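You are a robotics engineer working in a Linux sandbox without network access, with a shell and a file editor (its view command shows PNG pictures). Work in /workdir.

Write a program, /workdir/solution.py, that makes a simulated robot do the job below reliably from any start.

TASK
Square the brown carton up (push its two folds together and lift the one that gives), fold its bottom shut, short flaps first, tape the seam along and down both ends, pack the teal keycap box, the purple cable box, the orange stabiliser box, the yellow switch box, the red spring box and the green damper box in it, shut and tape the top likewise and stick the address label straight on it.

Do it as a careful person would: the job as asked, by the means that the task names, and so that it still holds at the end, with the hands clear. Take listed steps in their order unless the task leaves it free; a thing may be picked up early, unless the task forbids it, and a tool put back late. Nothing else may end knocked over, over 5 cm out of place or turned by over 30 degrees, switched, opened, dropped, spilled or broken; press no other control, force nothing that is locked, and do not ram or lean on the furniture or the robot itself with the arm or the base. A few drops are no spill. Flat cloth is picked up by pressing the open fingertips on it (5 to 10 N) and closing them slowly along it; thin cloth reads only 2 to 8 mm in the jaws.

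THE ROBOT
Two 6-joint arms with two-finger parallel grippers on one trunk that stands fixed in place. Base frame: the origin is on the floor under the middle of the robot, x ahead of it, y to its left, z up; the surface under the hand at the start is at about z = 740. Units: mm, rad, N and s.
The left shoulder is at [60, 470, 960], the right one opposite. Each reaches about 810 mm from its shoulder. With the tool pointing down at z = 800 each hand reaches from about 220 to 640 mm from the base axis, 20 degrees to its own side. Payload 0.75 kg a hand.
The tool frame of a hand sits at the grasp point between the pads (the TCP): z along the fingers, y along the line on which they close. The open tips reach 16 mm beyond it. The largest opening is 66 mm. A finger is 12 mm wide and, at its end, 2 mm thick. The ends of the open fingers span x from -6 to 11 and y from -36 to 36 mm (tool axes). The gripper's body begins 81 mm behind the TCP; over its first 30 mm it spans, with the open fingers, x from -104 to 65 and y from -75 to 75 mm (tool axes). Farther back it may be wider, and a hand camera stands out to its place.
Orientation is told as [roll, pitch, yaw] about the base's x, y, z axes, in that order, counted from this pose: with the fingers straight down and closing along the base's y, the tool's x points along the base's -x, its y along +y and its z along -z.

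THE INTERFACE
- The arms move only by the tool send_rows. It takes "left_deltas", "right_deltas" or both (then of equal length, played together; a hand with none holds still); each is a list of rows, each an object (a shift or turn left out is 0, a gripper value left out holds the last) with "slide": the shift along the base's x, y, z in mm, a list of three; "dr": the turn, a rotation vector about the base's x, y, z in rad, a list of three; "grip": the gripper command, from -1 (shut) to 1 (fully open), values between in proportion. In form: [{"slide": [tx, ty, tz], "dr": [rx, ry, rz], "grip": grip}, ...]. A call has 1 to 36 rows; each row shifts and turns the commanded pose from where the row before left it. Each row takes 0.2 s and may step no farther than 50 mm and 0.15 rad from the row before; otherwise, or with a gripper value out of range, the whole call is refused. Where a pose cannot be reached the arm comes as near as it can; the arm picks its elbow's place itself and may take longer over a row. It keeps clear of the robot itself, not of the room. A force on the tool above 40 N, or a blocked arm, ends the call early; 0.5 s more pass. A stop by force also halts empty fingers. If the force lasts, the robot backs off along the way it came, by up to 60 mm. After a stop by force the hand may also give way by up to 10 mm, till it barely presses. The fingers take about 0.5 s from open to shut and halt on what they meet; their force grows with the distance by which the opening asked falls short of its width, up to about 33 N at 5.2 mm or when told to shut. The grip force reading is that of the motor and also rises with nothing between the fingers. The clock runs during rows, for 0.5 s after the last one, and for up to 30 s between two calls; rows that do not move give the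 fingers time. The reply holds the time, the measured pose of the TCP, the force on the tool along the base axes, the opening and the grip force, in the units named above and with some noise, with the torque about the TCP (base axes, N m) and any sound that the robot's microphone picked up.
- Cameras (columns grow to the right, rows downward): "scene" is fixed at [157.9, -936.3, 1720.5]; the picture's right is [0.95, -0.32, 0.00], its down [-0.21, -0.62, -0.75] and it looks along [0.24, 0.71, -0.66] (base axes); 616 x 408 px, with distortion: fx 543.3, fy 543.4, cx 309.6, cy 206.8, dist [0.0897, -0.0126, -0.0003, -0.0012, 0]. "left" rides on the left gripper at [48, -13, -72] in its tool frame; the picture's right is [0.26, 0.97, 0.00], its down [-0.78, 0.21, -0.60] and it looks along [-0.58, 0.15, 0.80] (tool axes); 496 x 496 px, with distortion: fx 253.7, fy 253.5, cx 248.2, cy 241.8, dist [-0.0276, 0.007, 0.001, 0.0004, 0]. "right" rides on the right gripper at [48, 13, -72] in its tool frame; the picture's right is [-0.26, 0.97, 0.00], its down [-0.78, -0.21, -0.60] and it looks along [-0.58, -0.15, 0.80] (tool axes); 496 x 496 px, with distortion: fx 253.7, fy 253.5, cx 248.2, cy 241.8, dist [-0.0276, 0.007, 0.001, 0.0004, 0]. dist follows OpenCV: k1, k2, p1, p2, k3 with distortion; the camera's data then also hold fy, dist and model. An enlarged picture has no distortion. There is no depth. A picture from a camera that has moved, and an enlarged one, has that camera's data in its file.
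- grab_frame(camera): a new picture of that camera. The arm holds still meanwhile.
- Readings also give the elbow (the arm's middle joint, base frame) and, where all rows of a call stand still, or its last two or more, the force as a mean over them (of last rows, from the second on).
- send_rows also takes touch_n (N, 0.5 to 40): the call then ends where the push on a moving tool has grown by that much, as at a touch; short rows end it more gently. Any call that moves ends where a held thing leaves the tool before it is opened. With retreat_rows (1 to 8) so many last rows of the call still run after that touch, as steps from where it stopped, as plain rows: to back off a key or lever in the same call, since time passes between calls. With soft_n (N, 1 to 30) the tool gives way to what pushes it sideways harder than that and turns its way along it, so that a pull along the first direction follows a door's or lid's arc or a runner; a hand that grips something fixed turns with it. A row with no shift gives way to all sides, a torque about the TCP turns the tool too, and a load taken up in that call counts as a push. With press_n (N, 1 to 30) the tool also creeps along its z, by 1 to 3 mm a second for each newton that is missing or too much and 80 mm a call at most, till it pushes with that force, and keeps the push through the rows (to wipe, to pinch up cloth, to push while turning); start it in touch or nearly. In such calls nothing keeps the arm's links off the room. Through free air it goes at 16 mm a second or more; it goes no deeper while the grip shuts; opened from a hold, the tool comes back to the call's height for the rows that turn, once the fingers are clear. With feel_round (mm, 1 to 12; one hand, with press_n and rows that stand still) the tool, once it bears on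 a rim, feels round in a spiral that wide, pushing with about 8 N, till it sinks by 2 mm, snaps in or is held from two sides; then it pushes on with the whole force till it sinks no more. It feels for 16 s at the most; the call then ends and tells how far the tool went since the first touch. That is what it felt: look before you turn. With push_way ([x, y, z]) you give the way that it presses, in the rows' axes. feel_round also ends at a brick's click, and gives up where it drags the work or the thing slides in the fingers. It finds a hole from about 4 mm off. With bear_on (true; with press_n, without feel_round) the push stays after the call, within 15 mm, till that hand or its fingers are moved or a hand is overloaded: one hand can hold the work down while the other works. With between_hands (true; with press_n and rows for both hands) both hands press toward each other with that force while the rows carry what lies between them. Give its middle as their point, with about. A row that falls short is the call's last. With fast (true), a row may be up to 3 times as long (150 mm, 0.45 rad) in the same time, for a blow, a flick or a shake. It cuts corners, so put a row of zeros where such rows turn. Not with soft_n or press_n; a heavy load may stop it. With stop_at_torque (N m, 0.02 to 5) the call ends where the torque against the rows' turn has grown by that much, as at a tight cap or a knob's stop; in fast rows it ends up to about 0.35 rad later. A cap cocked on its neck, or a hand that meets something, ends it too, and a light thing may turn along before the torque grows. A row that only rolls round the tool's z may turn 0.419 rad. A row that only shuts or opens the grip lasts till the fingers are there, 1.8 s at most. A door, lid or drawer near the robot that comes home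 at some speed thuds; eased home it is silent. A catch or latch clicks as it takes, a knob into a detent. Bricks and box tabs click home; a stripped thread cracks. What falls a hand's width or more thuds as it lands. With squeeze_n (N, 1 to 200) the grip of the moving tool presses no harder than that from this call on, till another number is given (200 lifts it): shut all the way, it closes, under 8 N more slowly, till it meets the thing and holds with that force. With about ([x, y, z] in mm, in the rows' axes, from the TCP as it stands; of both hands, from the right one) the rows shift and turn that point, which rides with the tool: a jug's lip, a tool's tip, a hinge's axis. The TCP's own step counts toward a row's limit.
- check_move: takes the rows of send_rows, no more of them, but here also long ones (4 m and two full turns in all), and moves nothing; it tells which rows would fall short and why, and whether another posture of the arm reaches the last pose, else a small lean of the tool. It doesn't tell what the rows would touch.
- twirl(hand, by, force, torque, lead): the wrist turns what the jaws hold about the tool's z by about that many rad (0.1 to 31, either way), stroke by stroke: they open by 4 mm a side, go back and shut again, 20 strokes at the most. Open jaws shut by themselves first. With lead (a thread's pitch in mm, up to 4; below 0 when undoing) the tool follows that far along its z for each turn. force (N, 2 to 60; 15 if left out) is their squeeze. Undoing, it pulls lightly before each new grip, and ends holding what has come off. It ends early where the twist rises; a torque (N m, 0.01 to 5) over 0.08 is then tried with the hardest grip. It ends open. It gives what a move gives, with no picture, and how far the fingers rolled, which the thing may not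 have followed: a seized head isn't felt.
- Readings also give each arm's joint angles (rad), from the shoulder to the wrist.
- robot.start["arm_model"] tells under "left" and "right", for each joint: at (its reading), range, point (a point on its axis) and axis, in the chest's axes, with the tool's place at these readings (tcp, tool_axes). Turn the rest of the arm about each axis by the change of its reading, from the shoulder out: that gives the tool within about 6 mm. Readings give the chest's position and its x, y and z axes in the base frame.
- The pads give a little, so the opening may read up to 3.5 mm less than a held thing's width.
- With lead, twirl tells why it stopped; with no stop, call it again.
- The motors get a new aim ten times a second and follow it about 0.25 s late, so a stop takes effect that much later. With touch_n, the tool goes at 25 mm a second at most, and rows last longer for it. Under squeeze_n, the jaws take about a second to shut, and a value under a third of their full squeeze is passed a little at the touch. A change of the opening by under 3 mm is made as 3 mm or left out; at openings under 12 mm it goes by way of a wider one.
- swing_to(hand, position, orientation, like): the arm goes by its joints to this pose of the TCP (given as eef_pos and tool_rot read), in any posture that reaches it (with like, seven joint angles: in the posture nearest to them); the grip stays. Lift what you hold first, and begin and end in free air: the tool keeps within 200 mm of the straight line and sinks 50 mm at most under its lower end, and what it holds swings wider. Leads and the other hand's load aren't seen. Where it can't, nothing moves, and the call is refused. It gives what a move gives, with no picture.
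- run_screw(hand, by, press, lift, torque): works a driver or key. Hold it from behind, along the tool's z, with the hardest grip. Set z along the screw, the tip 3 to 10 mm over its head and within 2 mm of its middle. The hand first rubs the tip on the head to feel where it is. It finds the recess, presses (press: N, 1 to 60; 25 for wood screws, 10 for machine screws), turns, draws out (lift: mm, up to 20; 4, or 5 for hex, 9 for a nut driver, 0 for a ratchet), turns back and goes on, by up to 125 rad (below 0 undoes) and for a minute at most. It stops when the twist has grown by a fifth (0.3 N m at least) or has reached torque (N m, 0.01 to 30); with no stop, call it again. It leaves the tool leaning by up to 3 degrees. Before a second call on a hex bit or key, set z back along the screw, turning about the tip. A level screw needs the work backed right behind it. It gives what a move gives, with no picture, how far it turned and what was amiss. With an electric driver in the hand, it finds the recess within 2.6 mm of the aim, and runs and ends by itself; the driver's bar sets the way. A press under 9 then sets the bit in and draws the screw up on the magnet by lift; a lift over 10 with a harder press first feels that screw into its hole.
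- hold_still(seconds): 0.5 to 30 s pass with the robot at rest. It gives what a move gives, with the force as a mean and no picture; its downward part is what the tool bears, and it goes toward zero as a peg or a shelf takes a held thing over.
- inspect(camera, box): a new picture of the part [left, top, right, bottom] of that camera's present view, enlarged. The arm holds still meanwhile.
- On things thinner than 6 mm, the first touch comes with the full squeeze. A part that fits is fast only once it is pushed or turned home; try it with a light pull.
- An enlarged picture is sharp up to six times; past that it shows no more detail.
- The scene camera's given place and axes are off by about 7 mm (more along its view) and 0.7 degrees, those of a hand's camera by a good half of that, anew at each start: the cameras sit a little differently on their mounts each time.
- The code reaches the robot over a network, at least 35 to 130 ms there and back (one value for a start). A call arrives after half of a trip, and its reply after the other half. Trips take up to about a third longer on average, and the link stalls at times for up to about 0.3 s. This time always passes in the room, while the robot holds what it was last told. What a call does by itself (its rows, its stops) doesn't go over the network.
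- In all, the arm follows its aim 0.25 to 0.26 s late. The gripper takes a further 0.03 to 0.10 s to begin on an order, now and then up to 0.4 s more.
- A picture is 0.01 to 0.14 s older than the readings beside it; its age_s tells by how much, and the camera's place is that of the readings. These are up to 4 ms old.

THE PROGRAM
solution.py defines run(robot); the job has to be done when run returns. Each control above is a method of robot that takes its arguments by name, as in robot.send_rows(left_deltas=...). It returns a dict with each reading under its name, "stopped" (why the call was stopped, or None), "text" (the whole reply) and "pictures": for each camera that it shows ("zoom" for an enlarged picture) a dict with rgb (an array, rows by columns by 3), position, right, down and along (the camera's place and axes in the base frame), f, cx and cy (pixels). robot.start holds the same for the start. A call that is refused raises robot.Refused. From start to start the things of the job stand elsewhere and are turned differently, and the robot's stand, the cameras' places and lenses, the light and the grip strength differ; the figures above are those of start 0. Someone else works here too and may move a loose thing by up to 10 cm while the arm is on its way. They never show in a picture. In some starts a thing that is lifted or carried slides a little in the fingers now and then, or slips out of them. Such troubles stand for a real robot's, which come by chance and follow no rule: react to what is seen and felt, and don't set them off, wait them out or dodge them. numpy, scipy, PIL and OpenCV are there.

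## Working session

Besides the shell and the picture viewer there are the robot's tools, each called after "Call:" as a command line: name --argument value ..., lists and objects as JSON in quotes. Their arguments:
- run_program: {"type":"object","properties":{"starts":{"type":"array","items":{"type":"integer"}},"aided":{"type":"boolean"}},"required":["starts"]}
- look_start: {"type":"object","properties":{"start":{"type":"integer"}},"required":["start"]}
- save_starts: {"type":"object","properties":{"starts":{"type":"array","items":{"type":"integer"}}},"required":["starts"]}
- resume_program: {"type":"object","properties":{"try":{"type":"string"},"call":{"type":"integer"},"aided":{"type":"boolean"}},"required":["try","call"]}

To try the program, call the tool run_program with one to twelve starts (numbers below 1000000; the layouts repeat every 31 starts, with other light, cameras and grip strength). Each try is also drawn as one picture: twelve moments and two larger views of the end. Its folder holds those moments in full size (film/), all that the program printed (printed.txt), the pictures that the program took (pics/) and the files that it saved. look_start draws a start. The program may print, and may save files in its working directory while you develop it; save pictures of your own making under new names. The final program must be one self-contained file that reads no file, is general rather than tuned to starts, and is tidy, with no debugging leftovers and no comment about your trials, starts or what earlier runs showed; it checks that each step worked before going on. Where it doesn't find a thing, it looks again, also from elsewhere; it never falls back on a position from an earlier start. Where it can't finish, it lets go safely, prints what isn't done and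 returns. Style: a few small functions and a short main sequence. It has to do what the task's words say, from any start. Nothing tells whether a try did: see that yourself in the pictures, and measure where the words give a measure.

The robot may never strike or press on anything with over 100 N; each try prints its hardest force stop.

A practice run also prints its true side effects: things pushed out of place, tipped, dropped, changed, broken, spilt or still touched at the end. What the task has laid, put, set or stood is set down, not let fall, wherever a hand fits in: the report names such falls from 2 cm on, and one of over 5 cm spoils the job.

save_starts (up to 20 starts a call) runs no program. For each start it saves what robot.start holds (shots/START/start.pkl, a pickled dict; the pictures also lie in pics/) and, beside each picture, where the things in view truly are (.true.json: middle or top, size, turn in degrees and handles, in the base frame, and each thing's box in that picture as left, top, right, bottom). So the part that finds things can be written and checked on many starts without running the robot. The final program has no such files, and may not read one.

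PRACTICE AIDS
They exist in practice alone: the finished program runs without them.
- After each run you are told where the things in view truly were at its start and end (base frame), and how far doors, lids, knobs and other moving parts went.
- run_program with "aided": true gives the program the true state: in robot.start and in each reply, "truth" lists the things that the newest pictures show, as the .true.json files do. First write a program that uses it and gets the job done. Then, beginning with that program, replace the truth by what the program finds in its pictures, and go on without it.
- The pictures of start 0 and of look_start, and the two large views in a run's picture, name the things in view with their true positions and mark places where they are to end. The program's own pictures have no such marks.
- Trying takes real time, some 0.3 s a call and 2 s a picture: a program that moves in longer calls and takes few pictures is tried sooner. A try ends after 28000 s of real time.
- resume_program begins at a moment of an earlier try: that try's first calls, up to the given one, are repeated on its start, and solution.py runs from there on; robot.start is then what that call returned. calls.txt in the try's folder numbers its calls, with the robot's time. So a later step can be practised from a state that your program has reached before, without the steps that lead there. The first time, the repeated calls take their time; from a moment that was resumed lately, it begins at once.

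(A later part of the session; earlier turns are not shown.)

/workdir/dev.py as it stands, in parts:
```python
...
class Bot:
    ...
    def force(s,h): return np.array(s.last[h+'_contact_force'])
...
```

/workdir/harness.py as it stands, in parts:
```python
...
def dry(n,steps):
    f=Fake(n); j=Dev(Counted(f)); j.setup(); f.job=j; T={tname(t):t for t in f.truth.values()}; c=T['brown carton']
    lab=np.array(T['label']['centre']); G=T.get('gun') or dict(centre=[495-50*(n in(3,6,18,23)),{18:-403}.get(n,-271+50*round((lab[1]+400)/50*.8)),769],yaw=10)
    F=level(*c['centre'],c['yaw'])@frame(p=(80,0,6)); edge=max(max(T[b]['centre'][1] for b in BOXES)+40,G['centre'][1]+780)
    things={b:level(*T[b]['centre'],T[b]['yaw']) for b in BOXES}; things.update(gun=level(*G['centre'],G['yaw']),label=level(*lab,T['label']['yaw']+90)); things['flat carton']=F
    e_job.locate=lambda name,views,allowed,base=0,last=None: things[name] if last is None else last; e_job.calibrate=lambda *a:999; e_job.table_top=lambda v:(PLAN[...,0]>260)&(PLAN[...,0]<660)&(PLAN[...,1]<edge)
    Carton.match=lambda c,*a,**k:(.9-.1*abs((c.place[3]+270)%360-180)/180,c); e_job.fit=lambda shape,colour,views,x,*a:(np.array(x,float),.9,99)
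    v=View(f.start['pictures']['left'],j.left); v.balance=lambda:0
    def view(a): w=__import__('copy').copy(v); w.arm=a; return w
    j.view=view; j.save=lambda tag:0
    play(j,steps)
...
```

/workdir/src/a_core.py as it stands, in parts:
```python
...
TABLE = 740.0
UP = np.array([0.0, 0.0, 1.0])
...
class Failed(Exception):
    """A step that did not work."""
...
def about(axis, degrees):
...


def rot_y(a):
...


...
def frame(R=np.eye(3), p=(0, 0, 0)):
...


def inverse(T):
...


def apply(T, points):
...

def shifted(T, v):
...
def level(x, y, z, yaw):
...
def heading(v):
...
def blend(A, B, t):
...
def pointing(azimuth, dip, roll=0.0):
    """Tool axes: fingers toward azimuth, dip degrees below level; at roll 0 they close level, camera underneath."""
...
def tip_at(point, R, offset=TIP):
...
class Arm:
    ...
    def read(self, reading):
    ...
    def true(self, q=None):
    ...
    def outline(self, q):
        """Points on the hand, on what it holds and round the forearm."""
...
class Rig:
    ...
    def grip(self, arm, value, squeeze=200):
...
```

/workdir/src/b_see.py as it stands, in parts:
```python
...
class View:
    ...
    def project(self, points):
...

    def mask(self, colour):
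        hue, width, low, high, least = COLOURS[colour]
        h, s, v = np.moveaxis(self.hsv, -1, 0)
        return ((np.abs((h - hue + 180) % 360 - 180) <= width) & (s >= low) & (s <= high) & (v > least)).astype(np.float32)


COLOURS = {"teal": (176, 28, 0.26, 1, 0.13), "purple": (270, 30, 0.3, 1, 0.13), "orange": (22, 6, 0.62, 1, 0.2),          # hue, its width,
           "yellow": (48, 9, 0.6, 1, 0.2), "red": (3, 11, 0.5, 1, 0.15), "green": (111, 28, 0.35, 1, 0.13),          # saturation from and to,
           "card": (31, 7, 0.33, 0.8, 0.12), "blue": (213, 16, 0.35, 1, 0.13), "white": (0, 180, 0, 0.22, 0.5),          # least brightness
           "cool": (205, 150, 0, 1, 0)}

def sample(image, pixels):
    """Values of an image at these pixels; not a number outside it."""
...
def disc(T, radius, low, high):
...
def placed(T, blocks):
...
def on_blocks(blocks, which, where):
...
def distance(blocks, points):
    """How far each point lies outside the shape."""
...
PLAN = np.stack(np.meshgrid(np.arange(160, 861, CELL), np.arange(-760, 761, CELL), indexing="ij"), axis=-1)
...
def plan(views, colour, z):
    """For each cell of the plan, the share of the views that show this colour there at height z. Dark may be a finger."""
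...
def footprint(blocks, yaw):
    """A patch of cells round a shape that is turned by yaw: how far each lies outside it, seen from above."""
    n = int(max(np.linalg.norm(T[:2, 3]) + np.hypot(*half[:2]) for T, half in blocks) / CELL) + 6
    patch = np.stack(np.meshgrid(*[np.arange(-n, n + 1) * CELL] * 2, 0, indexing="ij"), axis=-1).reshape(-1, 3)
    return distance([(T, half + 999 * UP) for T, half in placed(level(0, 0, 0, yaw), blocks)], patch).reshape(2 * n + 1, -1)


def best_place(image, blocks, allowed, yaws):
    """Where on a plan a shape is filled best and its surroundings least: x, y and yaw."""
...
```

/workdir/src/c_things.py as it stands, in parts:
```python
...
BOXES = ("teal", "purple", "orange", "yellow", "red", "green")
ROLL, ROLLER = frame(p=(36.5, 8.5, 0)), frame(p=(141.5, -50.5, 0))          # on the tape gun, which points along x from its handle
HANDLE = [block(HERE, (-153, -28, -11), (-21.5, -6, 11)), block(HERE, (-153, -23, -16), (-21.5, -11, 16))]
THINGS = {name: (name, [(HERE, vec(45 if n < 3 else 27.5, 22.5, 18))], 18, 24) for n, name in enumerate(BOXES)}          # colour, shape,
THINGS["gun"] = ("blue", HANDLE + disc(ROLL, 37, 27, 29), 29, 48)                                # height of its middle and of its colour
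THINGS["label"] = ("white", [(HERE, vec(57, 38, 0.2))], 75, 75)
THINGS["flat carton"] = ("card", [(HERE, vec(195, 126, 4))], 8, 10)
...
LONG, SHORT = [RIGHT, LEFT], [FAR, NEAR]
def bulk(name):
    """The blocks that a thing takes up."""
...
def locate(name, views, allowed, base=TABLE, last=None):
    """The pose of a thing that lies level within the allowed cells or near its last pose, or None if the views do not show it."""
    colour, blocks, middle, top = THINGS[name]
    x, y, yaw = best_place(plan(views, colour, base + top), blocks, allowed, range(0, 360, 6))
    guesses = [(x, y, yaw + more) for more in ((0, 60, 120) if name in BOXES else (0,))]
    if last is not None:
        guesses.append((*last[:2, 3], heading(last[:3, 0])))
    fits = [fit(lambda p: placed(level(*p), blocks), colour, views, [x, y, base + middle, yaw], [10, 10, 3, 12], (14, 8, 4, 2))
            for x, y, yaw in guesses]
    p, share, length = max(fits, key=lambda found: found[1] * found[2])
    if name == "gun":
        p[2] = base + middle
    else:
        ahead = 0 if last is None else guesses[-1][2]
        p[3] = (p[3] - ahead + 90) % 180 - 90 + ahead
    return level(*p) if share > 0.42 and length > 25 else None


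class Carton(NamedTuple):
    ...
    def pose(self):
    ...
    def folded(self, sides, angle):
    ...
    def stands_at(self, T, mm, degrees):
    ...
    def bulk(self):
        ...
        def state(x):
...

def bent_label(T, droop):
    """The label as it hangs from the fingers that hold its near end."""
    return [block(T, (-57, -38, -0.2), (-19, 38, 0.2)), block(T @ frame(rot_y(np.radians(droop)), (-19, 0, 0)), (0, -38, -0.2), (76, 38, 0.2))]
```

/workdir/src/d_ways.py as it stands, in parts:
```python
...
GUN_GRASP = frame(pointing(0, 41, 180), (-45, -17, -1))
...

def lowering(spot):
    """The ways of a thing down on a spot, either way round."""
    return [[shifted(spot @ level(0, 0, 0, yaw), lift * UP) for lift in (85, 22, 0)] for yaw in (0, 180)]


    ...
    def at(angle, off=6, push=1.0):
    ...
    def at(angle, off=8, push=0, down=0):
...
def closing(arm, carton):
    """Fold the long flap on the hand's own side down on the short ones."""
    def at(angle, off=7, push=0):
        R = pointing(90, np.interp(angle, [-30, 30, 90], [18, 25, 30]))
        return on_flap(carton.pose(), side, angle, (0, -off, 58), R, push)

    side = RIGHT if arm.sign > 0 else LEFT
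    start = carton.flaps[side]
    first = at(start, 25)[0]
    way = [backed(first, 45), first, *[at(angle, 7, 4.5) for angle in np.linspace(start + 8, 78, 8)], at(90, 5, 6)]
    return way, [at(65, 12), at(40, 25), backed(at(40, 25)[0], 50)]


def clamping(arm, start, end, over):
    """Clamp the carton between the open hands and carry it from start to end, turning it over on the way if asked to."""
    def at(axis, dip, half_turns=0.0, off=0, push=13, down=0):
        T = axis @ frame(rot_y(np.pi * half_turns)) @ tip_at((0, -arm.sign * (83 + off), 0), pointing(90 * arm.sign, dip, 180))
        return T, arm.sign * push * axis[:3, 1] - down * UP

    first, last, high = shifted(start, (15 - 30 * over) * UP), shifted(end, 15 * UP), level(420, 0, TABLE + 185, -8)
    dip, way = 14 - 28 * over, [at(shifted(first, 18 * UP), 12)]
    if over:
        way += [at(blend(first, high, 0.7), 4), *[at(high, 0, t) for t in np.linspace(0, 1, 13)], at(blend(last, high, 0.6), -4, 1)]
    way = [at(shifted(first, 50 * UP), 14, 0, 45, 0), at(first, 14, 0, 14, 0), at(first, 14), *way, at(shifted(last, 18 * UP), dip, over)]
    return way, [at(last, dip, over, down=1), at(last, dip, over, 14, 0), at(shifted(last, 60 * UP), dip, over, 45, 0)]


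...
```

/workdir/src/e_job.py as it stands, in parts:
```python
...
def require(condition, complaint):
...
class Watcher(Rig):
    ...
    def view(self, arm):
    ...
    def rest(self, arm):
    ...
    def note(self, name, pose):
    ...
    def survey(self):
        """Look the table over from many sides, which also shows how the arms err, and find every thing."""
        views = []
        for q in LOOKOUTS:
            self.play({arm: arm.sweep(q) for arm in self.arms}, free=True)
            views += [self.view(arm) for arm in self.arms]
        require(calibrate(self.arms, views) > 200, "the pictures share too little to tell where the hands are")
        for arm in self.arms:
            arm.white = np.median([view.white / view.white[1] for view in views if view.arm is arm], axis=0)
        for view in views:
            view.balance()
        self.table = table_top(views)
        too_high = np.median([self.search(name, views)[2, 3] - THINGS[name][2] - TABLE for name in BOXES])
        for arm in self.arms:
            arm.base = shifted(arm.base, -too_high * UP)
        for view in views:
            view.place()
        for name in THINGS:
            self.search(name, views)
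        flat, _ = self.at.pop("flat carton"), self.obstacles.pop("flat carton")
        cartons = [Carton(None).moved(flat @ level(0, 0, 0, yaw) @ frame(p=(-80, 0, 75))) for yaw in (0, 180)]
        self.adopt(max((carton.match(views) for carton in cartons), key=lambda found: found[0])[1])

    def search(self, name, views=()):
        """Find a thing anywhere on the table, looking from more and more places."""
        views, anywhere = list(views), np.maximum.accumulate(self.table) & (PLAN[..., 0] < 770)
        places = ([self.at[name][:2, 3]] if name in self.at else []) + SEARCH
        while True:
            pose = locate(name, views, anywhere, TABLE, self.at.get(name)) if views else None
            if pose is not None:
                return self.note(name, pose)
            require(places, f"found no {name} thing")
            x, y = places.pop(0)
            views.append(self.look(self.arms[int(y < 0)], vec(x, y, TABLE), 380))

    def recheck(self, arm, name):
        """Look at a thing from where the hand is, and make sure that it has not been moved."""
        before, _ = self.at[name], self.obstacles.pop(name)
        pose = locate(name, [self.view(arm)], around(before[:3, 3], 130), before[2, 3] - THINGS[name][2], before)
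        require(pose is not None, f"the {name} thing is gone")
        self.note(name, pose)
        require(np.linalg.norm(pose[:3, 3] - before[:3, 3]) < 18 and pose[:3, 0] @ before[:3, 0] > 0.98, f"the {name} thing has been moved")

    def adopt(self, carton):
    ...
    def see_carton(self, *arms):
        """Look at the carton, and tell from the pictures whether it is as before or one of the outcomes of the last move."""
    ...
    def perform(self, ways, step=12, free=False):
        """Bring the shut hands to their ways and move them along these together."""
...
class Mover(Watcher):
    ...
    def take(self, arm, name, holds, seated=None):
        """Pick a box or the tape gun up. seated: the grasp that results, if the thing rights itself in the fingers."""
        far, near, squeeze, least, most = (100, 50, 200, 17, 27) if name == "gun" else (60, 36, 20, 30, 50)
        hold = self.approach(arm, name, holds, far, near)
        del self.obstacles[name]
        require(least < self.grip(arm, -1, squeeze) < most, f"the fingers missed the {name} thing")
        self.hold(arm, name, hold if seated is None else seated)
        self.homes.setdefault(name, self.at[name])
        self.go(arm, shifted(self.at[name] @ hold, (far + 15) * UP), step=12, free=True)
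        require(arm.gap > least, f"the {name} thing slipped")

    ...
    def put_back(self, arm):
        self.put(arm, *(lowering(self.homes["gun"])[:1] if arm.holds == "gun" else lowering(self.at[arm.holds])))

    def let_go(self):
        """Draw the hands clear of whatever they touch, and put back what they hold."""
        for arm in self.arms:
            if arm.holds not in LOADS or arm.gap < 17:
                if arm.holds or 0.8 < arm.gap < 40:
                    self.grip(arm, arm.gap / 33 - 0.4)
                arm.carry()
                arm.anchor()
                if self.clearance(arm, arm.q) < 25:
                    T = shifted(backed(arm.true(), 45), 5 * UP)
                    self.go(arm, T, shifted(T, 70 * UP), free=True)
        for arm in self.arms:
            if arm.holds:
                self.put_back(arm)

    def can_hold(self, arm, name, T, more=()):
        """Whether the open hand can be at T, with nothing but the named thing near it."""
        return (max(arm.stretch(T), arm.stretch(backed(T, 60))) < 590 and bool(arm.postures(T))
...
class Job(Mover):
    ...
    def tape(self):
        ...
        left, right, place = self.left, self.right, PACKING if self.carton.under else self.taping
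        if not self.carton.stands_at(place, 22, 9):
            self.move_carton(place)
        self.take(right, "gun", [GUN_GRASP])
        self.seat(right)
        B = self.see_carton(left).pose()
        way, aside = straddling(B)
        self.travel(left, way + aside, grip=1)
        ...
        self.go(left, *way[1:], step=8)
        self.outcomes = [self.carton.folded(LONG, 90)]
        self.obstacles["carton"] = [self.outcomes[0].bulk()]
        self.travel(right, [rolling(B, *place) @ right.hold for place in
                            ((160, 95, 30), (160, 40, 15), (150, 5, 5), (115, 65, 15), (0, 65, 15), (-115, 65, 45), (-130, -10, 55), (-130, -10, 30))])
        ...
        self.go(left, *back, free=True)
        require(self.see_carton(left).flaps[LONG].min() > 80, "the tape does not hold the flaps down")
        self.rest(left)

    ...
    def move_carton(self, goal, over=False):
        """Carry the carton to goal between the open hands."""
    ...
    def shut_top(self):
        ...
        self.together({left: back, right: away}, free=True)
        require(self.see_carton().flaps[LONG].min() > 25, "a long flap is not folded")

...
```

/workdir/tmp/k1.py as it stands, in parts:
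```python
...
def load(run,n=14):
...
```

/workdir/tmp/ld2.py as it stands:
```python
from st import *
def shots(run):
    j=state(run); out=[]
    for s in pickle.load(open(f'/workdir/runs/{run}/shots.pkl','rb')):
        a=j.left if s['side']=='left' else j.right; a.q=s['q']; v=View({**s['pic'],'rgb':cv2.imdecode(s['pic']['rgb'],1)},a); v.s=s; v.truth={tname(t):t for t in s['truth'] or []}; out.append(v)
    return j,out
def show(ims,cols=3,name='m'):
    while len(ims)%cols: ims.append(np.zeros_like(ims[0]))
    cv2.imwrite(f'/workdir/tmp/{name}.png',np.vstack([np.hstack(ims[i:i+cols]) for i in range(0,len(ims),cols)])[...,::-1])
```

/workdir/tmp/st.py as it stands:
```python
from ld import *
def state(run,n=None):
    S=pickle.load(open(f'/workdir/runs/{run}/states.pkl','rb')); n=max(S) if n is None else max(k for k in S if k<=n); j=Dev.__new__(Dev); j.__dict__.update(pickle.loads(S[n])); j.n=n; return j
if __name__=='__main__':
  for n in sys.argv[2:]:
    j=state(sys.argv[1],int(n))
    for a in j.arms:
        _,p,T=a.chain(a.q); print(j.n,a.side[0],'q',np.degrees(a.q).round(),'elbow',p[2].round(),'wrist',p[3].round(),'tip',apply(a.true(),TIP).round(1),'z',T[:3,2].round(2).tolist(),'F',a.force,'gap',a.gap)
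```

```bash
cd /workdir/tmp; cat > g5.py <<'E'
from ld2 import *
import re,glob
def share(v,B):
    pts=apply(B,[[[x,y,51] for y in (-48,-9,9,48)] for x in range(-100,101,10)])
    px=v.project(pts); rgb=sample(cv2.blur(v.rgb,(3,3)),px)+1; dark=sample(v.dark,px).max(axis=1)
    g=np.log(rgb[...,2]/rgb[...,0]); d=g[:,[0,3]].mean(1)-g[:,1:3].mean(1)
    g=np.log(rgb[...,1]/rgb[...,0]); e=g[:,[0,3]].mean(1)-g[:,1:3].mean(1)
    return d[dark<.5],e[dark<.5]
for r in sorted(glob.glob('/workdir/runs/09[12]*')):
    run=r.split('/')[-1]; txt=open(r+'/printed.txt').read(); j,V=shots(run)
    for tag in ('tape the bottom done','tape the top done','fold the long flaps done','shut the top done'):
      for t in re.findall(r'(\d+) == \d+ '+tag,txt):
        t=int(t); v=[v for v in V if v.s['t']<=t+1 and v.s['side']=='left'][-1]; c=pickle.loads(v.s['carton']); 
        d,e=share(v,c.pose()); print(run,tag[:14],len(d),np.percentile(d,[0,20,50,80]).round(2).tolist(),np.percentile(e,[0,20,50,80]).round(2).tolist())
E
python3 g5.py
```

```text
091_start1 tape the botto 21 [1.15, 1.18, 1.21, 1.28] [0.26, 0.26, 0.27, 0.27]
091_start1 tape the top d 21 [1.08, 1.13, 1.21, 1.27] [0.26, 0.26, 0.27, 0.27]
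091_start1 fold the long  6 [-0.5, -0.48, -0.47, -0.44] [-0.14, -0.13, -0.13, -0.13]
091_start1 shut the top d 20 [-0.51, -0.44, -0.4, -0.33] [-0.15, -0.15, -0.13, -0.12]
091_start11 tape the botto 19 [1.16, 1.21, 1.25, 1.3] [0.26, 0.27, 0.27, 0.27]
091_start11 tape the top d 21 [1.09, 1.12, 1.2, 1.27] [0.25, 0.26, 0.26, 0.27]
091_start11 fold the long  10 [-0.35, -0.33, -0.31, -0.21] [-0.08, -0.07, -0.06, -0.05]
091_start11 shut the top d 11 [-0.41, -0.37, -0.33, -0.3] [-0.12, -0.11, -0.1, -0.09]
091_start25 tape the botto 19 [1.08, 1.12, 1.18, 1.24] [0.25, 0.25, 0.26, 0.27]
091_start25 tape the top d 21 [0.92, 0.95, 1.07, 1.18] [0.24, 0.25, 0.26, 0.26]
091_start25 fold the long  2 [-0.37, -0.36, -0.34, -0.33] [-0.08, -0.08, -0.08, -0.07]
091_start25 shut the top d 11 [-0.43, -0.41, -0.39, -0.36] [-0.15, -0.13, -0.11, -0.11]
091_start8 tape the botto 19 [1.31, 1.32, 1.41, 1.46] [0.27, 0.27, 0.28, 0.28]
091_start8 tape the top d 21 [1.3, 1.34, 1.41, 1.48] [0.26, 0.27, 0.28, 0.28]
091_start8 fold the long  8 [-0.49, -0.46, -0.44, -0.42] [-0.16, -0.12, -0.11, -0.1]
091_start8 shut the top d 8 [-0.51, -0.45, -0.39, -0.34] [-0.17, -0.16, -0.13, -0.12]
092_start12 tape the botto 19 [1.29, 1.37, 1.44, 1.48] [0.27, 0.27, 0.28, 0.29]
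092_start12 tape the top d 20 [1.07, 1.18, 1.35, 1.42] [0.25, 0.26, 0.28, 0.29]
092_start12 fold the long  2 [-0.39, -0.39, -0.39, -0.38] [-0.13, -0.13, -0.13, -0.13]
092_start12 shut the top d 8 [-0.52, -0.49, -0.4, -0.33] [-0.15, -0.13, -0.12, -0.1]
092_start15 tape the botto 20 [1.18, 1.24, 1.29, 1.35] [0.22, 0.25, 0.27, 0.27]
092_start15 tape the top d 21 [1.14, 1.17, 1.25, 1.35] [0.26, 0.26, 0.27, 0.28]
092_start15 fold the long  2 [-0.49, -0.46, -0.41, -0.35] [-0.15, -0.14, -0.13, -0.12]
092_start15 shut the top d 9 [-0.43, -0.37, -0.32, -0.25] [-0.14, -0.13, -0.12, -0.09]
092_start18 tape the botto 18 [1.1, 1.14, 1.21, 1.26] [0.26, 0.26, 0.27, 0.27]
092_start18 fold the long  2 [-0.79, -0.71, -0.58, -0.45] [-0.22, -0.2, -0.17, -0.13]
092_start20 tape the botto 20 [0.78, 1.18, 1.24, 1.29] [0.22, 0.26, 0.27, 0.27]
092_start20 fold the long  8 [-0.78, -0.61, -0.53, -0.49] [-0.19, -0.15, -0.13, -0.11]
092_start20 shut the top d 17 [-0.86, -0.43, 0.1, 0.54] [-0.3, -0.12, 0.07, 0.19]
092_start26 tape the botto 18 [1.16, 1.19, 1.21, 1.25] [0.26, 0.26, 0.27, 0.27]
092_start26 tape the top d 21 [1.02, 1.07, 1.14, 1.2] [0.26, 0.26, 0.26, 0.27]
092_start26 fold the long  6 [-0.43, -0.42, -0.39, -0.38] [-0.13, -0.12, -0.11, -0.11]
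092_start26 shut the top d 18 [-0.43, -0.37, -0.34, -0.33] [-0.14, -0.13, -0.12, -0.1]
092_start5 fold the long  5 [-0.78, -0.63, -0.58, -0.54] [-0.19, -0.19, -0.15, -0.14]
```

```bash
cd /workdir/tmp; cat > g6.py <<'E'
from ld2 import *
import re
for run in ('092_start20','092_start26','092_start12'):
    txt=open(f'/workdir/runs/{run}/printed.txt').read()
    a=int(re.search(r'green box done at call (\d+)',txt)[1]); b=int(re.search(r'shut the top done at call (\d+)',txt)[1])
    S=pickle.load(open(f'/workdir/runs/{run}/states.pkl','rb')); print(run)
    for n in sorted(S):
        if a+3<n<b-2:
            j=state(run,n); B=j.carton.pose()
            print(n,*['%s %s e%s F%s'%(R.side[0],apply(inverse(B)@R.true(),TIP).round(),(B[:3,:3].T@(apply(R.true(),TIP)-apply(R.true(R.goal),TIP))).round(),R.force.round()) for R in j.arms])
j,V=shots('092_start20'); V=[v for v in V if 768<v.s['t']<860]
show([v.rgb.astype(np.uint8) for v in V[-4:]],2)
E
python3 g6.py
```

```text
092_start20
322 l [-152.    1.  107.] e[0. 0. 0.] F[-1. -1.  3.] r [ -56. -168.  270.] e[-0. -1.  1.] F[ 3.  4. -0.]
323 l [-152.    2.  105.] e[ 0.  0. -2.] F[-1.  0.  3.] r [149.  -1. 154.] e[0. 0. 0.] F[-14. -12.  -3.]
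324 l [-97.  -1.  14.] e[-3. -1. -3.] F[2. 5. 2.] r [ 61. -31.  37.] e[-4. -1. -3.] F[-4. -3.  8.]
326 l [-71.   1. 141.] e[0. 0. 0.] F[-0.  0. -6.] r [ 62. -31.  38.] e[-3. -1. -2.] F[-3. -2.  9.]
327 l [ -2. 182.  73.] e[0. 0. 0.] F[-4. -1.  4.] r [ 62. -31.  37.] e[-3. -1. -3.] F[-3. -2. 11.]
328 l [ 4. 23. 57.] e[4. 1. 4.] F[-2.  3.  7.] r [ 62. -31.  37.] e[-3. -1. -3.] F[-0. -0.  8.]
329 l [ 4. 22. 57.] e[4. 0. 4.] F[-3.  3.  8.] r [ 65. -62. 146.] e[0. 0. 0.] F[-1. -1. -4.]
331 l [ 4. 22. 56.] e[ 4. -0.  3.] F[-2.  2.  6.] r [  -1. -182.   73.] e[0. 0. 0.] F[2. 2. 4.]
332 l [ 3. 22. 55.] e[ 3. -0.  2.] F[-1.  2.  5.] r [  4. -23.  62.] e[ 4. -1.  9.] F[ -6. -14.  15.]
334 l [  2. 107. 133.] e[0. 0. 0.] F[ 7. -4. -5.] r [   2. -107.  130.] e[0. 0. 0.] F[ 6.  7. -4.]
335 l [-79. 169. 249.] e[0. 0. 0.] F[ 7. -2.  0.] r [   1. -108.  130.] e[-1. -1. -0.] F[ 4.  5. -4.]
092_start26
308 l [-151.    2.  104.] e[0. 0. 0.] F[-0. -2.  3.] r [ -59. -166.  264.] e[-2. -1. -2.] F[-1. -2. -0.]
309 l [-151.    3.  103.] e[-0.  1. -2.] F[1. 1. 2.] r [151.   1. 155.] e[0. 0. 0.] F[-14. -10.  -3.]
310 l [-93.   1.  17.] e[ 0.  1. -0.] F[2. 5. 4.] r [ 60. -32.  35.] e[-5. -2. -5.] F[-8. -8.  9.]
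312 l [-70.   1. 143.] e[0. 0. 0.] F[ 0. -2. -4.] r [ 60. -32.  35.] e[-5. -2. -5.] F[-3. -2. 11.]
313 l [ -1. 184.  69.] e[0. 0. 0.] F[-7. -0.  3.] r [ 60. -32.  35.] e[-5. -2. -5.] F[-2. -1. 10.]
314 l [ 1. 22. 58.] e[ 1. -0.  5.] F[-5.  3. 10.] r [ 60. -32.  35.] e[-5. -2. -5.] F[-1. -1. 10.]
315 l [ 2. 22. 59.] e[ 2. -0.  6.] F[-3.  3. 10.] r [ 64. -61. 147.] e[0. 0. 0.] F[-1.  0. -4.]
317 l [ 2. 21. 59.] e[ 2. -1.  6.] F[-2.  0.  9.] r [   1. -186.   73.] e[0. 0. 0.] F[2. 0. 4.]
318 l [ 2. 21. 58.] e[ 2. -1.  5.] F[-2.  1.  9.] r [ -1. -22.  54.] e[-1. -0.  1.] F[-3. -6.  8.]
320 l [  0. 107. 133.] e[0. 0. 0.] F[ 9. -4. -4.] r [   0. -106.  132.] e[0. 0. 0.] F[ 5.  6. -4.]
321 l [-81. 169. 255.] e[0. 0. 0.] F[ 7. -2.  1.] r [   1. -107.  133.] e[ 0. -1.  1.] F[ 3.  4. -4.]
092_start12
372 l [-152.    1.  108.] e[0. 0. 0.] F[ 0. -1.  3.] r [ -45. -172.  266.] e[1. 0. 1.] F[-2. -2. -1.]
373 l [-153.    2.  106.] e[-1.  1. -1.] F[ 0. -0.  2.] r [151.   0. 161.] e[0. 0. 0.] F[-14. -12.  -3.]
374 l [-94.   0.  15.] e[ 0.  0. -2.] F[3. 5. 3.] r [ 60. -31.  38.] e[-5. -1. -2.] F[-5. -5.  9.]
376 l [-69.   1. 140.] e[0. 0. 0.] F[-0.  0. -5.] r [ 60. -31.  37.] e[-5. -1. -3.] F[-4. -2. 10.]
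377 l [ -1. 185.  79.] e[0. 0. 0.] F[-8.  1.  4.] r [ 60. -30.  38.] e[-5. -0. -2.] F[-3. -1. 12.]
378 l [ 2. 20. 55.] e[ 2. -2.  2.] F[-3.  3. 10.] r [ 60. -30.  38.] e[-5. -0. -2.] F[-3. -1. 11.]
379 l [ 2. 19. 55.] e[ 2. -3.  2.] F[-4.  2. 10.] r [ 65. -62. 145.] e[0. 0. 0.] F[-0.  0. -5.]
381 l [ 3. 19. 55.] e[ 3. -3.  2.] F[-1.  1. 10.] r [  -0. -185.   73.] e[0. 0. 0.] F[1. 2. 4.]
382 l [ 3. 19. 55.] e[ 3. -3.  2.] F[-1.  1.  9.] r [ -0. -20.  55.] e[-0.  2.  2.] F[-4. -5.  9.]
384 l [ -1. 105. 127.] e[0. 0. 0.] F[ 4. -3. -4.] r [  -1. -104.  132.] e[0. 0. 0.] F[ 6.  7. -5.]
385 l [-86. 163. 252.] e[0. 0. 0.] F[ 7. -1.  2.] r [  -1. -106.  132.] e[-0. -1. -0.] F[ 4.  5. -4.]
```

View /workdir/tmp/m.png

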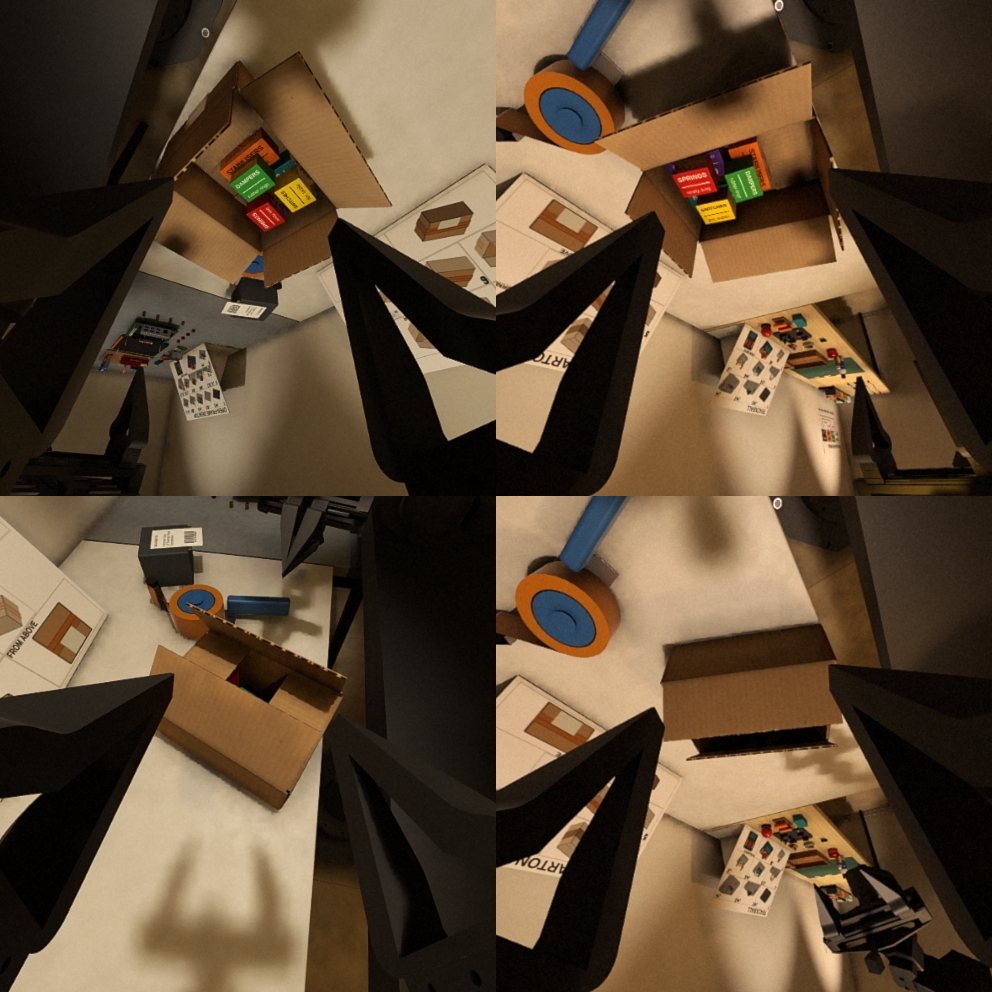

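```bash
cd /workdir/tmp; cat > g7.py <<'E'
from ld2 import *
j,V=shots('092_start18'); V=[v for v in V if v.s['t']>472 and v.s['side']=='right']
P=lambda k,pitch,z: frame(rot_y(np.radians(pitch))@about([1,0,0],90*k),(0,0,z))
G=level(539,-461,740,0)@P(1,-6.8,46)
ims=[]
for v in (V[1],V[2],V[4]):
    im=v.rgb.astype(np.uint8).copy(); bl=placed(G,HANDLE+disc(ROLL,54,-21,27))
    w,wh,o=outline(bl,v); px=v.project(on_blocks(bl,w,wh)); c=px.mean(0).astype(int)
    print(sample(v.hsv,v.project(apply(G@ROLL,[[54*np.cos(a),54*np.sin(a),3] for a in np.radians([30,60,90,120,150])]))).round(2).tolist())
    big=cv2.resize(im[c[1]-100:c[1]+100,c[0]-100:c[0]+100],None,fx=2.4,fy=2.4,interpolation=cv2.INTER_CUBIC)
    for p in px: cv2.circle(big,tuple(((p-c+100.5)*2.4).astype(int)),1,(0,255,0),-1)
    ims.append(big)
show(ims)
E
python3 g7.py
```

```text
[[30.959999084472656, 0.8299999833106995, 0.8100000023841858], [28.469999313354492, 0.46000000834465027, 0.8399999737739563], [31.31999969482422, 0.8700000047683716, 0.8100000023841858], [30.1200008392334, 0.8199999928474426, 0.7900000214576721], [30.450000762939453, 0.8600000143051147, 0.6200000047683716]]
[[30.6299991607666, 0.8299999833106995, 0.8100000023841858], [29.229999542236328, 0.49000000953674316, 0.8100000023841858], [31.049999237060547, 0.8299999833106995, 0.800000011920929], [30.889999389648438, 0.3400000035762787, 0.09000000357627869], [42.56999969482422, 0.5, 0.07999999821186066]]
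[[31.049999237060547, 0.8399999737739563, 0.8100000023841858], [29.049999237060547, 0.4699999988079071, 0.8299999833106995], [31.010000228881836, 0.8500000238418579, 0.8100000023841858], [29.540000915527344, 0.7699999809265137, 0.7799999713897705], [30.639999389648438, 0.8799999952316284, 0.6100000143051147]]
```

View /workdir/tmp/m.png

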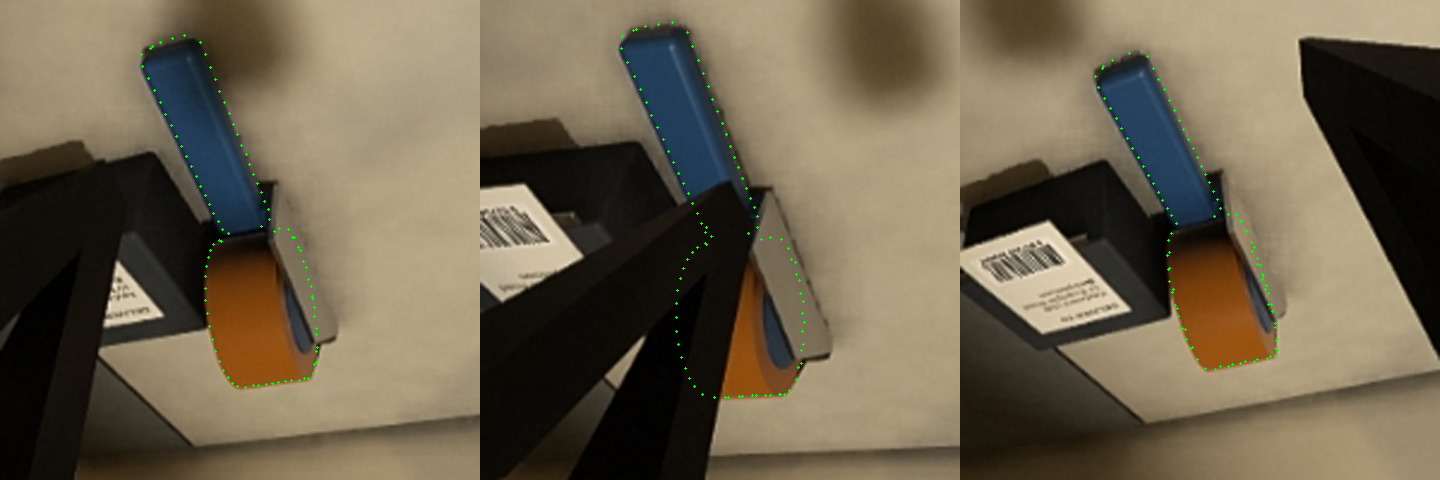

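```bash
cd /workdir; cp -r src old/src_092; python3 - <<'E'
import re
def sub(f,a,b):
    s=open(f).read(); assert s.count(a)==1,(f,a,s.count(a)); open(f,'w').write(s.replace(a,b))
B,C,D,J='src/b_see.py','src/c_things.py','src/d_ways.py','src/e_job.py'
sub(B,'''    def mask(self, colour):
        hue, width, low, high, least = COLOURS[colour]
        h, s, v = np.moveaxis(self.hsv, -1, 0)
        return ((np.abs((h - hue + 180) % 360 - 180) <= width) & (s >= low) & (s <= high) & (v > least)).astype(np.float32)
''','''    def mask(self, colours):
        """Where any of the named colours shows."""
        h, s, v = np.moveaxis(self.hsv, -1, 0)
        return np.any([(np.abs((h - hue + 180) % 360 - 180) <= width) & (s >= low) & (s <= high) & (v > least)
                       for hue, width, low, high, least in map(COLOURS.get, colours.split())], axis=0).astype(np.float32)
''')
sub(B,'''           "cool": (205, 150, 0, 1, 0)}''','''           "tape": (30, 6, 0.7, 1, 0.2), "cool": (205, 150, 0, 1, 0)}''')
sub(C,'''THINGS["label"] =''','''THINGS["tipped gun"] = ("blue tape", placed(frame(about([0, 1, 0], -7) @ about([1, 0, 0], 90)), HANDLE + disc(ROLL, 54, -21, 27)), 46, 55)
THINGS["label"] =''')
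sub(C,'''    if name == "gun":
        p[2] = base + middle''','''    if name.endswith("gun"):
        p[2] = base + middle''')
sub(C,'''def bent_label(''','''def shows_tape(view, B):
    """Whether the seam of the shut carton is redder than the card beside it all along."""
    pixels = view.project(apply(B, [[[x, y, 51] for y in (-48, -9, 9, 48)] for x in range(-100, 101, 10)]))
    red, green, _ = np.moveaxis(sample(cv2.blur(view.rgb, (3, 3)), pixels[sample(view.dark, pixels).max(axis=1) < 0.5]) + 1, -1, 0)
    return len(red) > 8 and np.mean(np.log(red / green) @ [-0.5, 0.5, 0.5, -0.5] > 0.15) > 0.7


def bent_label(''')
sub(D,'''def lowering(spot):
    """The ways of a thing down on a spot, either way round."""
    return [[shifted(spot @ level(0, 0, 0, yaw), lift * UP) for lift in (85, 22, 0)] for yaw in (0, 180)]
''','''def lowering(spot, yaws=(0, 180)):
    """The ways of a thing down on a spot, turned by any of these angles."""
    return [[shifted(spot @ level(0, 0, 0, yaw), lift * UP) for lift in (85, 22, 0)] for yaw in yaws]


def toppling(arm, G):
    """The shut fingers push the tape gun, which stands on its edge, over on its plate."""
    R = pointing(heading(G[:3, 3] - arm.shoulder), 70, 90)
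    return [tip_at(apply(G, (36, y, z)), R) for y, z in ((-45, 130), (-45, 45), (35, 45), (35, 130))]
''')
sub(D,'''at(90, 5, 6)]''','''at(90, 5, 13 if carton.under else 6)]''')
sub(D,'''    dip, way = 14 - 28 * over, [at(shifted(first, 18 * UP), 12)]
    if over:
        way += [at(blend(first, high, 0.7), 4), *[at(high, 0, t) for t in np.linspace(0, 1, 13)], at(blend(last, high, 0.6), -4, 1)]
    way = [at(shifted(first, 50 * UP), 14, 0, 45, 0), at(first, 14, 0, 14, 0), at(first, 14), *way, at(shifted(last, 18 * UP), dip, over)]
    return way, [at(last, dip, over, down=1), at(last, dip, over, 14, 0), at(shifted(last, 60 * UP), dip, over, 45, 0)]
''','''    dip, turned = (14, 0) if over else (-14, 1)
    way = [at(shifted(first, 50 * UP), dip, turned, 45, 0), at(first, dip, turned, 14, 0), at(first, dip, turned),
           at(shifted(first, 18 * UP), 0.85 * dip, turned)]
    if over:
        way += [at(blend(first, high, 0.7), 4), *[at(high, 0, t) for t in np.linspace(0, 1, 13)], at(blend(last, high, 0.6), -4, 1)]
    return way + [at(shifted(last, 18 * UP), -14, 1)], [at(last, -14, 1, down=1), at(last, -14, 1, 14, 0), at(shifted(last, 60 * UP), -14, 1, 45, 0)]
''')
sub(J,'''        for name in THINGS:
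            self.search(name, views)''','''        for name in (*BOXES, "gun", "label", "flat carton"):
            self.search(name, views)''')
sub(J,'''            require(places, f"found no {name} thing")
''','''            if name == "gun" and views and self.topple_gun(locate("tipped gun", views, anywhere)):
                views, places = [], [self.at["gun"][:2, 3]] + places[1:]
            require(places, f"found no {name} thing")
''')
sub(J,'''    def recheck(self, arm, name):''','''    def topple_gun(self, pose):
        """Lay the tape gun flat again, if a fall has left it on its edge at this pose."""
        if pose is not None:
            self.note("tipped gun", pose)
            self.perform({self.right: toppling(self.right, pose)}, 10, free=True)
            self.at["gun"] = self.at.pop("tipped gun") @ frame(p=(0, 80, -17))
            del self.obstacles["tipped gun"]
        return pose is not None

    def recheck(self, arm, name):''')
sub(J,'''        far, near, squeeze, least, most = (100, 50, 200, 17, 27) if name == "gun" else (60, 36, 20, 30, 50)
''','''        far, near, squeeze, least, most = (100, 50, 200, 17, 27) if name == "gun" else (60, 36, 20, 30, 62)
''')
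sub(J,'''        require(least < self.grip(arm, -1, squeeze) < most, f"the fingers missed the {name} thing")
''','''        if not least < self.grip(arm, -1, squeeze) < most:
            self.grip(arm, 1)
            raise Failed(f"the fingers missed the {name} thing")
''')
sub(J,'''lowering(self.homes["gun"])[:1] if''','''lowering(self.homes["gun"], (0, -10, 10)) if''')
sub(J,'''            if arm.holds:
                self.put_back(arm)

    def can_hold''','''            if arm.holds:
                self.rest(self.arms[arm is self.left])
                self.put_back(arm)

    def can_hold''')
sub(J,'''        if not self.carton.stands_at(place, 22, 9):
            self.move_carton(place)
        self.take(right, "gun", [GUN_GRASP])
''','''        self.adopt(self.carton.folded(LONG, 50))
        if not self.carton.stands_at(place, 22, 10):
            self.move_carton(place)
        self.take(right, "gun", [GUN_GRASP])
''')
sub(J,'''        self.outcomes = [self.carton.folded(LONG, 90)]
        self.obstacles["carton"] = [self.outcomes[0].bulk()]
''','''        self.obstacles["carton"] = [self.carton.folded(LONG, 90).bulk()]
''')
sub(J,'''        require(self.see_carton(left).flaps[LONG].min() > 80, "the tape does not hold the flaps down")
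''','''        self.adopt(self.carton.folded(LONG, 90))
        B = self.see_carton(left).pose()
        require(shows_tape(self.view(left), B), "the tape does not lie along the seam")
''')
sub(J,'''.flaps[LONG].min() > 25, "a long flap is not folded")''','''.flaps[LONG].min() > 38, "a long flap is not folded")''')
sub('harness.py',"e_job.calibrate=lambda *a:999;","e_job.calibrate=lambda *a:999; e_job.shows_tape=lambda *a:True;")
E
cd tmp; cat > g8.py <<'E'
from ld2 import *
import time
j,V=shots('092_start18'); V0=V; V=[v for v in V if v.s['t']>483]
anywhere=np.maximum.accumulate(j.table)&(PLAN[...,0]<770)
import c_things
f0=c_things.fit
def f(*a,**k):
    r=f0(*a,**k); print('   ',np.round(r[0]),round(r[1],2),r[2]); return r
c_things.fit=f
for k in range(1,5):
    t=time.time(); print(k,[None if p is None else p[:3,3].round() for p in (locate('gun',V[:k],anywhere,TABLE,j.at['gun']),locate('tipped gun',V[:k],anywhere))],time.time()-t)
print('negatives')
for vs in (V0[:14],V0[:1],V0[1:2],V0[3:4],V0[5:6],V0[7:8],V0[9:10],[V[2]],[V[3]],[V[5]],[V[6]]):
    print(locate('tipped gun',vs,anywhere) is not None)
E
python3 g8.py
```

```text
    [ 428. -455.  769.  337.] 0.1 6
    [ 457. -405.  769.    7.] 0.0 0
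    [ 517. -454.  787.  261.] 0.13 15
1 [None, None] 1.737588882446289
    [ 428. -455.  769.  337.] 0.1 6
    [ 457. -405.  769.    7.] 0.0 0
    [ 517. -454.  787.  261.] 0.13 15
2 [None, None] 1.8019979000091553
    [ 502. -455.  768.  169.] 0.18 14
    [ 458. -408.  769.    4.] 0.02 3
    [ 514. -454.  786.  256.] 0.07 16
3 [None, None] 1.9374058246612549
    [ 502. -455.  768.  169.] 0.12 14
    [ 458. -408.  769.    4.] 0.02 3
    [ 530. -458.  786.  253.] 0.08 22
4 [None, None] 1.772996187210083
negatives
    [ 393. -426.  787.  103.] 0.02 16
False
    [614. 329. 786. 171.] 0.06 2
False
    [ 377. -438.  787.   92.] 0.02 3
False
    [ 508. -244.  786.  192.] 0.0 0
False
    [ 483. -319.  786.  211.] 0.05 4
False
    [ 362. -418.  786.   92.] 0.02 1
False
    [ 376. -428.  786.   90.] 0.0 0
False
    [ 518. -443.  786.  272.] 0.05 6
False
    [ 549. -280.  786.  246.] 0.02 2
False
    [574. 324. 785. 181.] 0.03 2
False
    [718. 368. 786.  79.] 0.02 2
False
```

```bash
cd /workdir/tmp; cat > g9.py <<'E'
from ld2 import *
j,V=shots('092_start18'); V=[v for v in V if v.s['t']>483]
ims=[]
for z in (30,55):
  for k in (1,3):
    p=plan(V[:k],'blue tape',740+z)[30:150,20:140]; ims.append(cv2.resize(np.dstack([p*255]*3).astype(np.uint8),None,fx=2,fy=2,interpolation=cv2.INTER_NEAREST))
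    print(best_place(plan(V[:k],'blue tape',740+z),THINGS['tipped gun'][1],PLAN[...,0]<770,range(0,360,6)))
f=footprint(THINGS['tipped gun'][1],0); ims.append(cv2.resize(np.dstack([(f<0)*255]*3).astype(np.uint8),(240,240),interpolation=cv2.INTER_NEAREST))
show(ims,5)
E
python3 g9.py
```

```text
(np.float64(560.0), np.float64(-456.0), 264)
(np.float64(556.0), np.float64(-456.0), 264)
(np.float64(520.0), np.float64(-444.0), 270)
(np.float64(520.0), np.float64(-444.0), 264)
```

View /workdir/tmp/m.png

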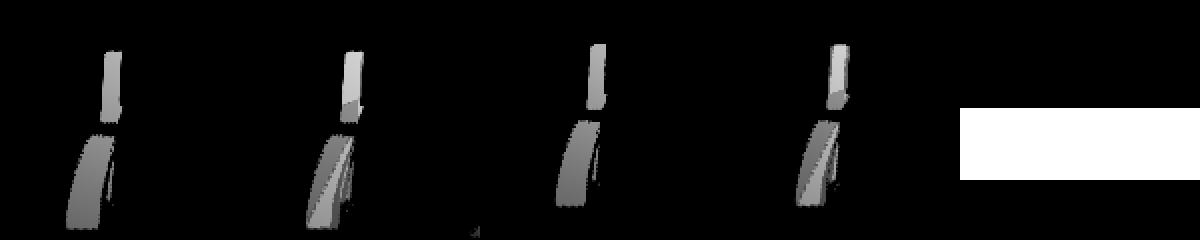

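```bash
cd /workdir; python3 - <<'E'
f='src/b_see.py'; s=open(f).read()
a='distance([(T, half + 999 * UP) for T, half in placed(level(0, 0, 0, yaw), blocks)], patch)'
assert a in s
s=s.replace(a,'distance([(level(0, 0, -T[2, 3], yaw) @ T, half) for T, half in blocks], patch)'); open(f,'w').write(s)
E
cd tmp; python3 g8.py
```

```text
    [ 428. -455.  769.  337.] 0.1 6
    [ 457. -405.  769.    7.] 0.0 0
    [ 540. -465.  787.  358.] 0.64 54
1 [None, array([ 540., -465.,  786.])] 1.7097485065460205
    [ 428. -455.  769.  337.] 0.1 6
    [ 457. -405.  769.    7.] 0.0 0
    [ 540. -465.  787.  358.] 0.64 54
2 [None, array([ 540., -465.,  786.])] 1.7844557762145996
    [ 502. -455.  768.  169.] 0.18 14
    [ 458. -408.  769.    4.] 0.02 3
    [ 540. -466.  787.  358.] 0.63 94
3 [None, array([ 540., -466.,  786.])] 1.9336557388305664
    [ 502. -455.  768.  169.] 0.12 14
    [ 458. -408.  769.    4.] 0.02 3
    [ 395. -444.  785.   -4.] 0.12 28
4 [None, None] 1.7958948612213135
negatives
    [ 459. -415.  793.   13.] 0.31 210
False
    [588. 369. 784. 101.] 0.23 14
False
    [ 458. -420.  789.   12.] 0.61 60
True
    [ 457. -258.  786.  106.] 0.15 10
False
    [ 459. -414.  789.   16.] 0.55 47
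True
    [ 388. -403.  786.  198.] 0.3 11
False
    [ 455. -397.  783.   28.] 0.36 37
False
    [ 460. -448.  785.  169.] 0.29 20
False
    [280.   5. 786. 245.] 0.02 2
False
    [ 704. -116.  786.  114.] 0.0 0
False
    [588. 346. 786. 265.] 0.15 22
False
```

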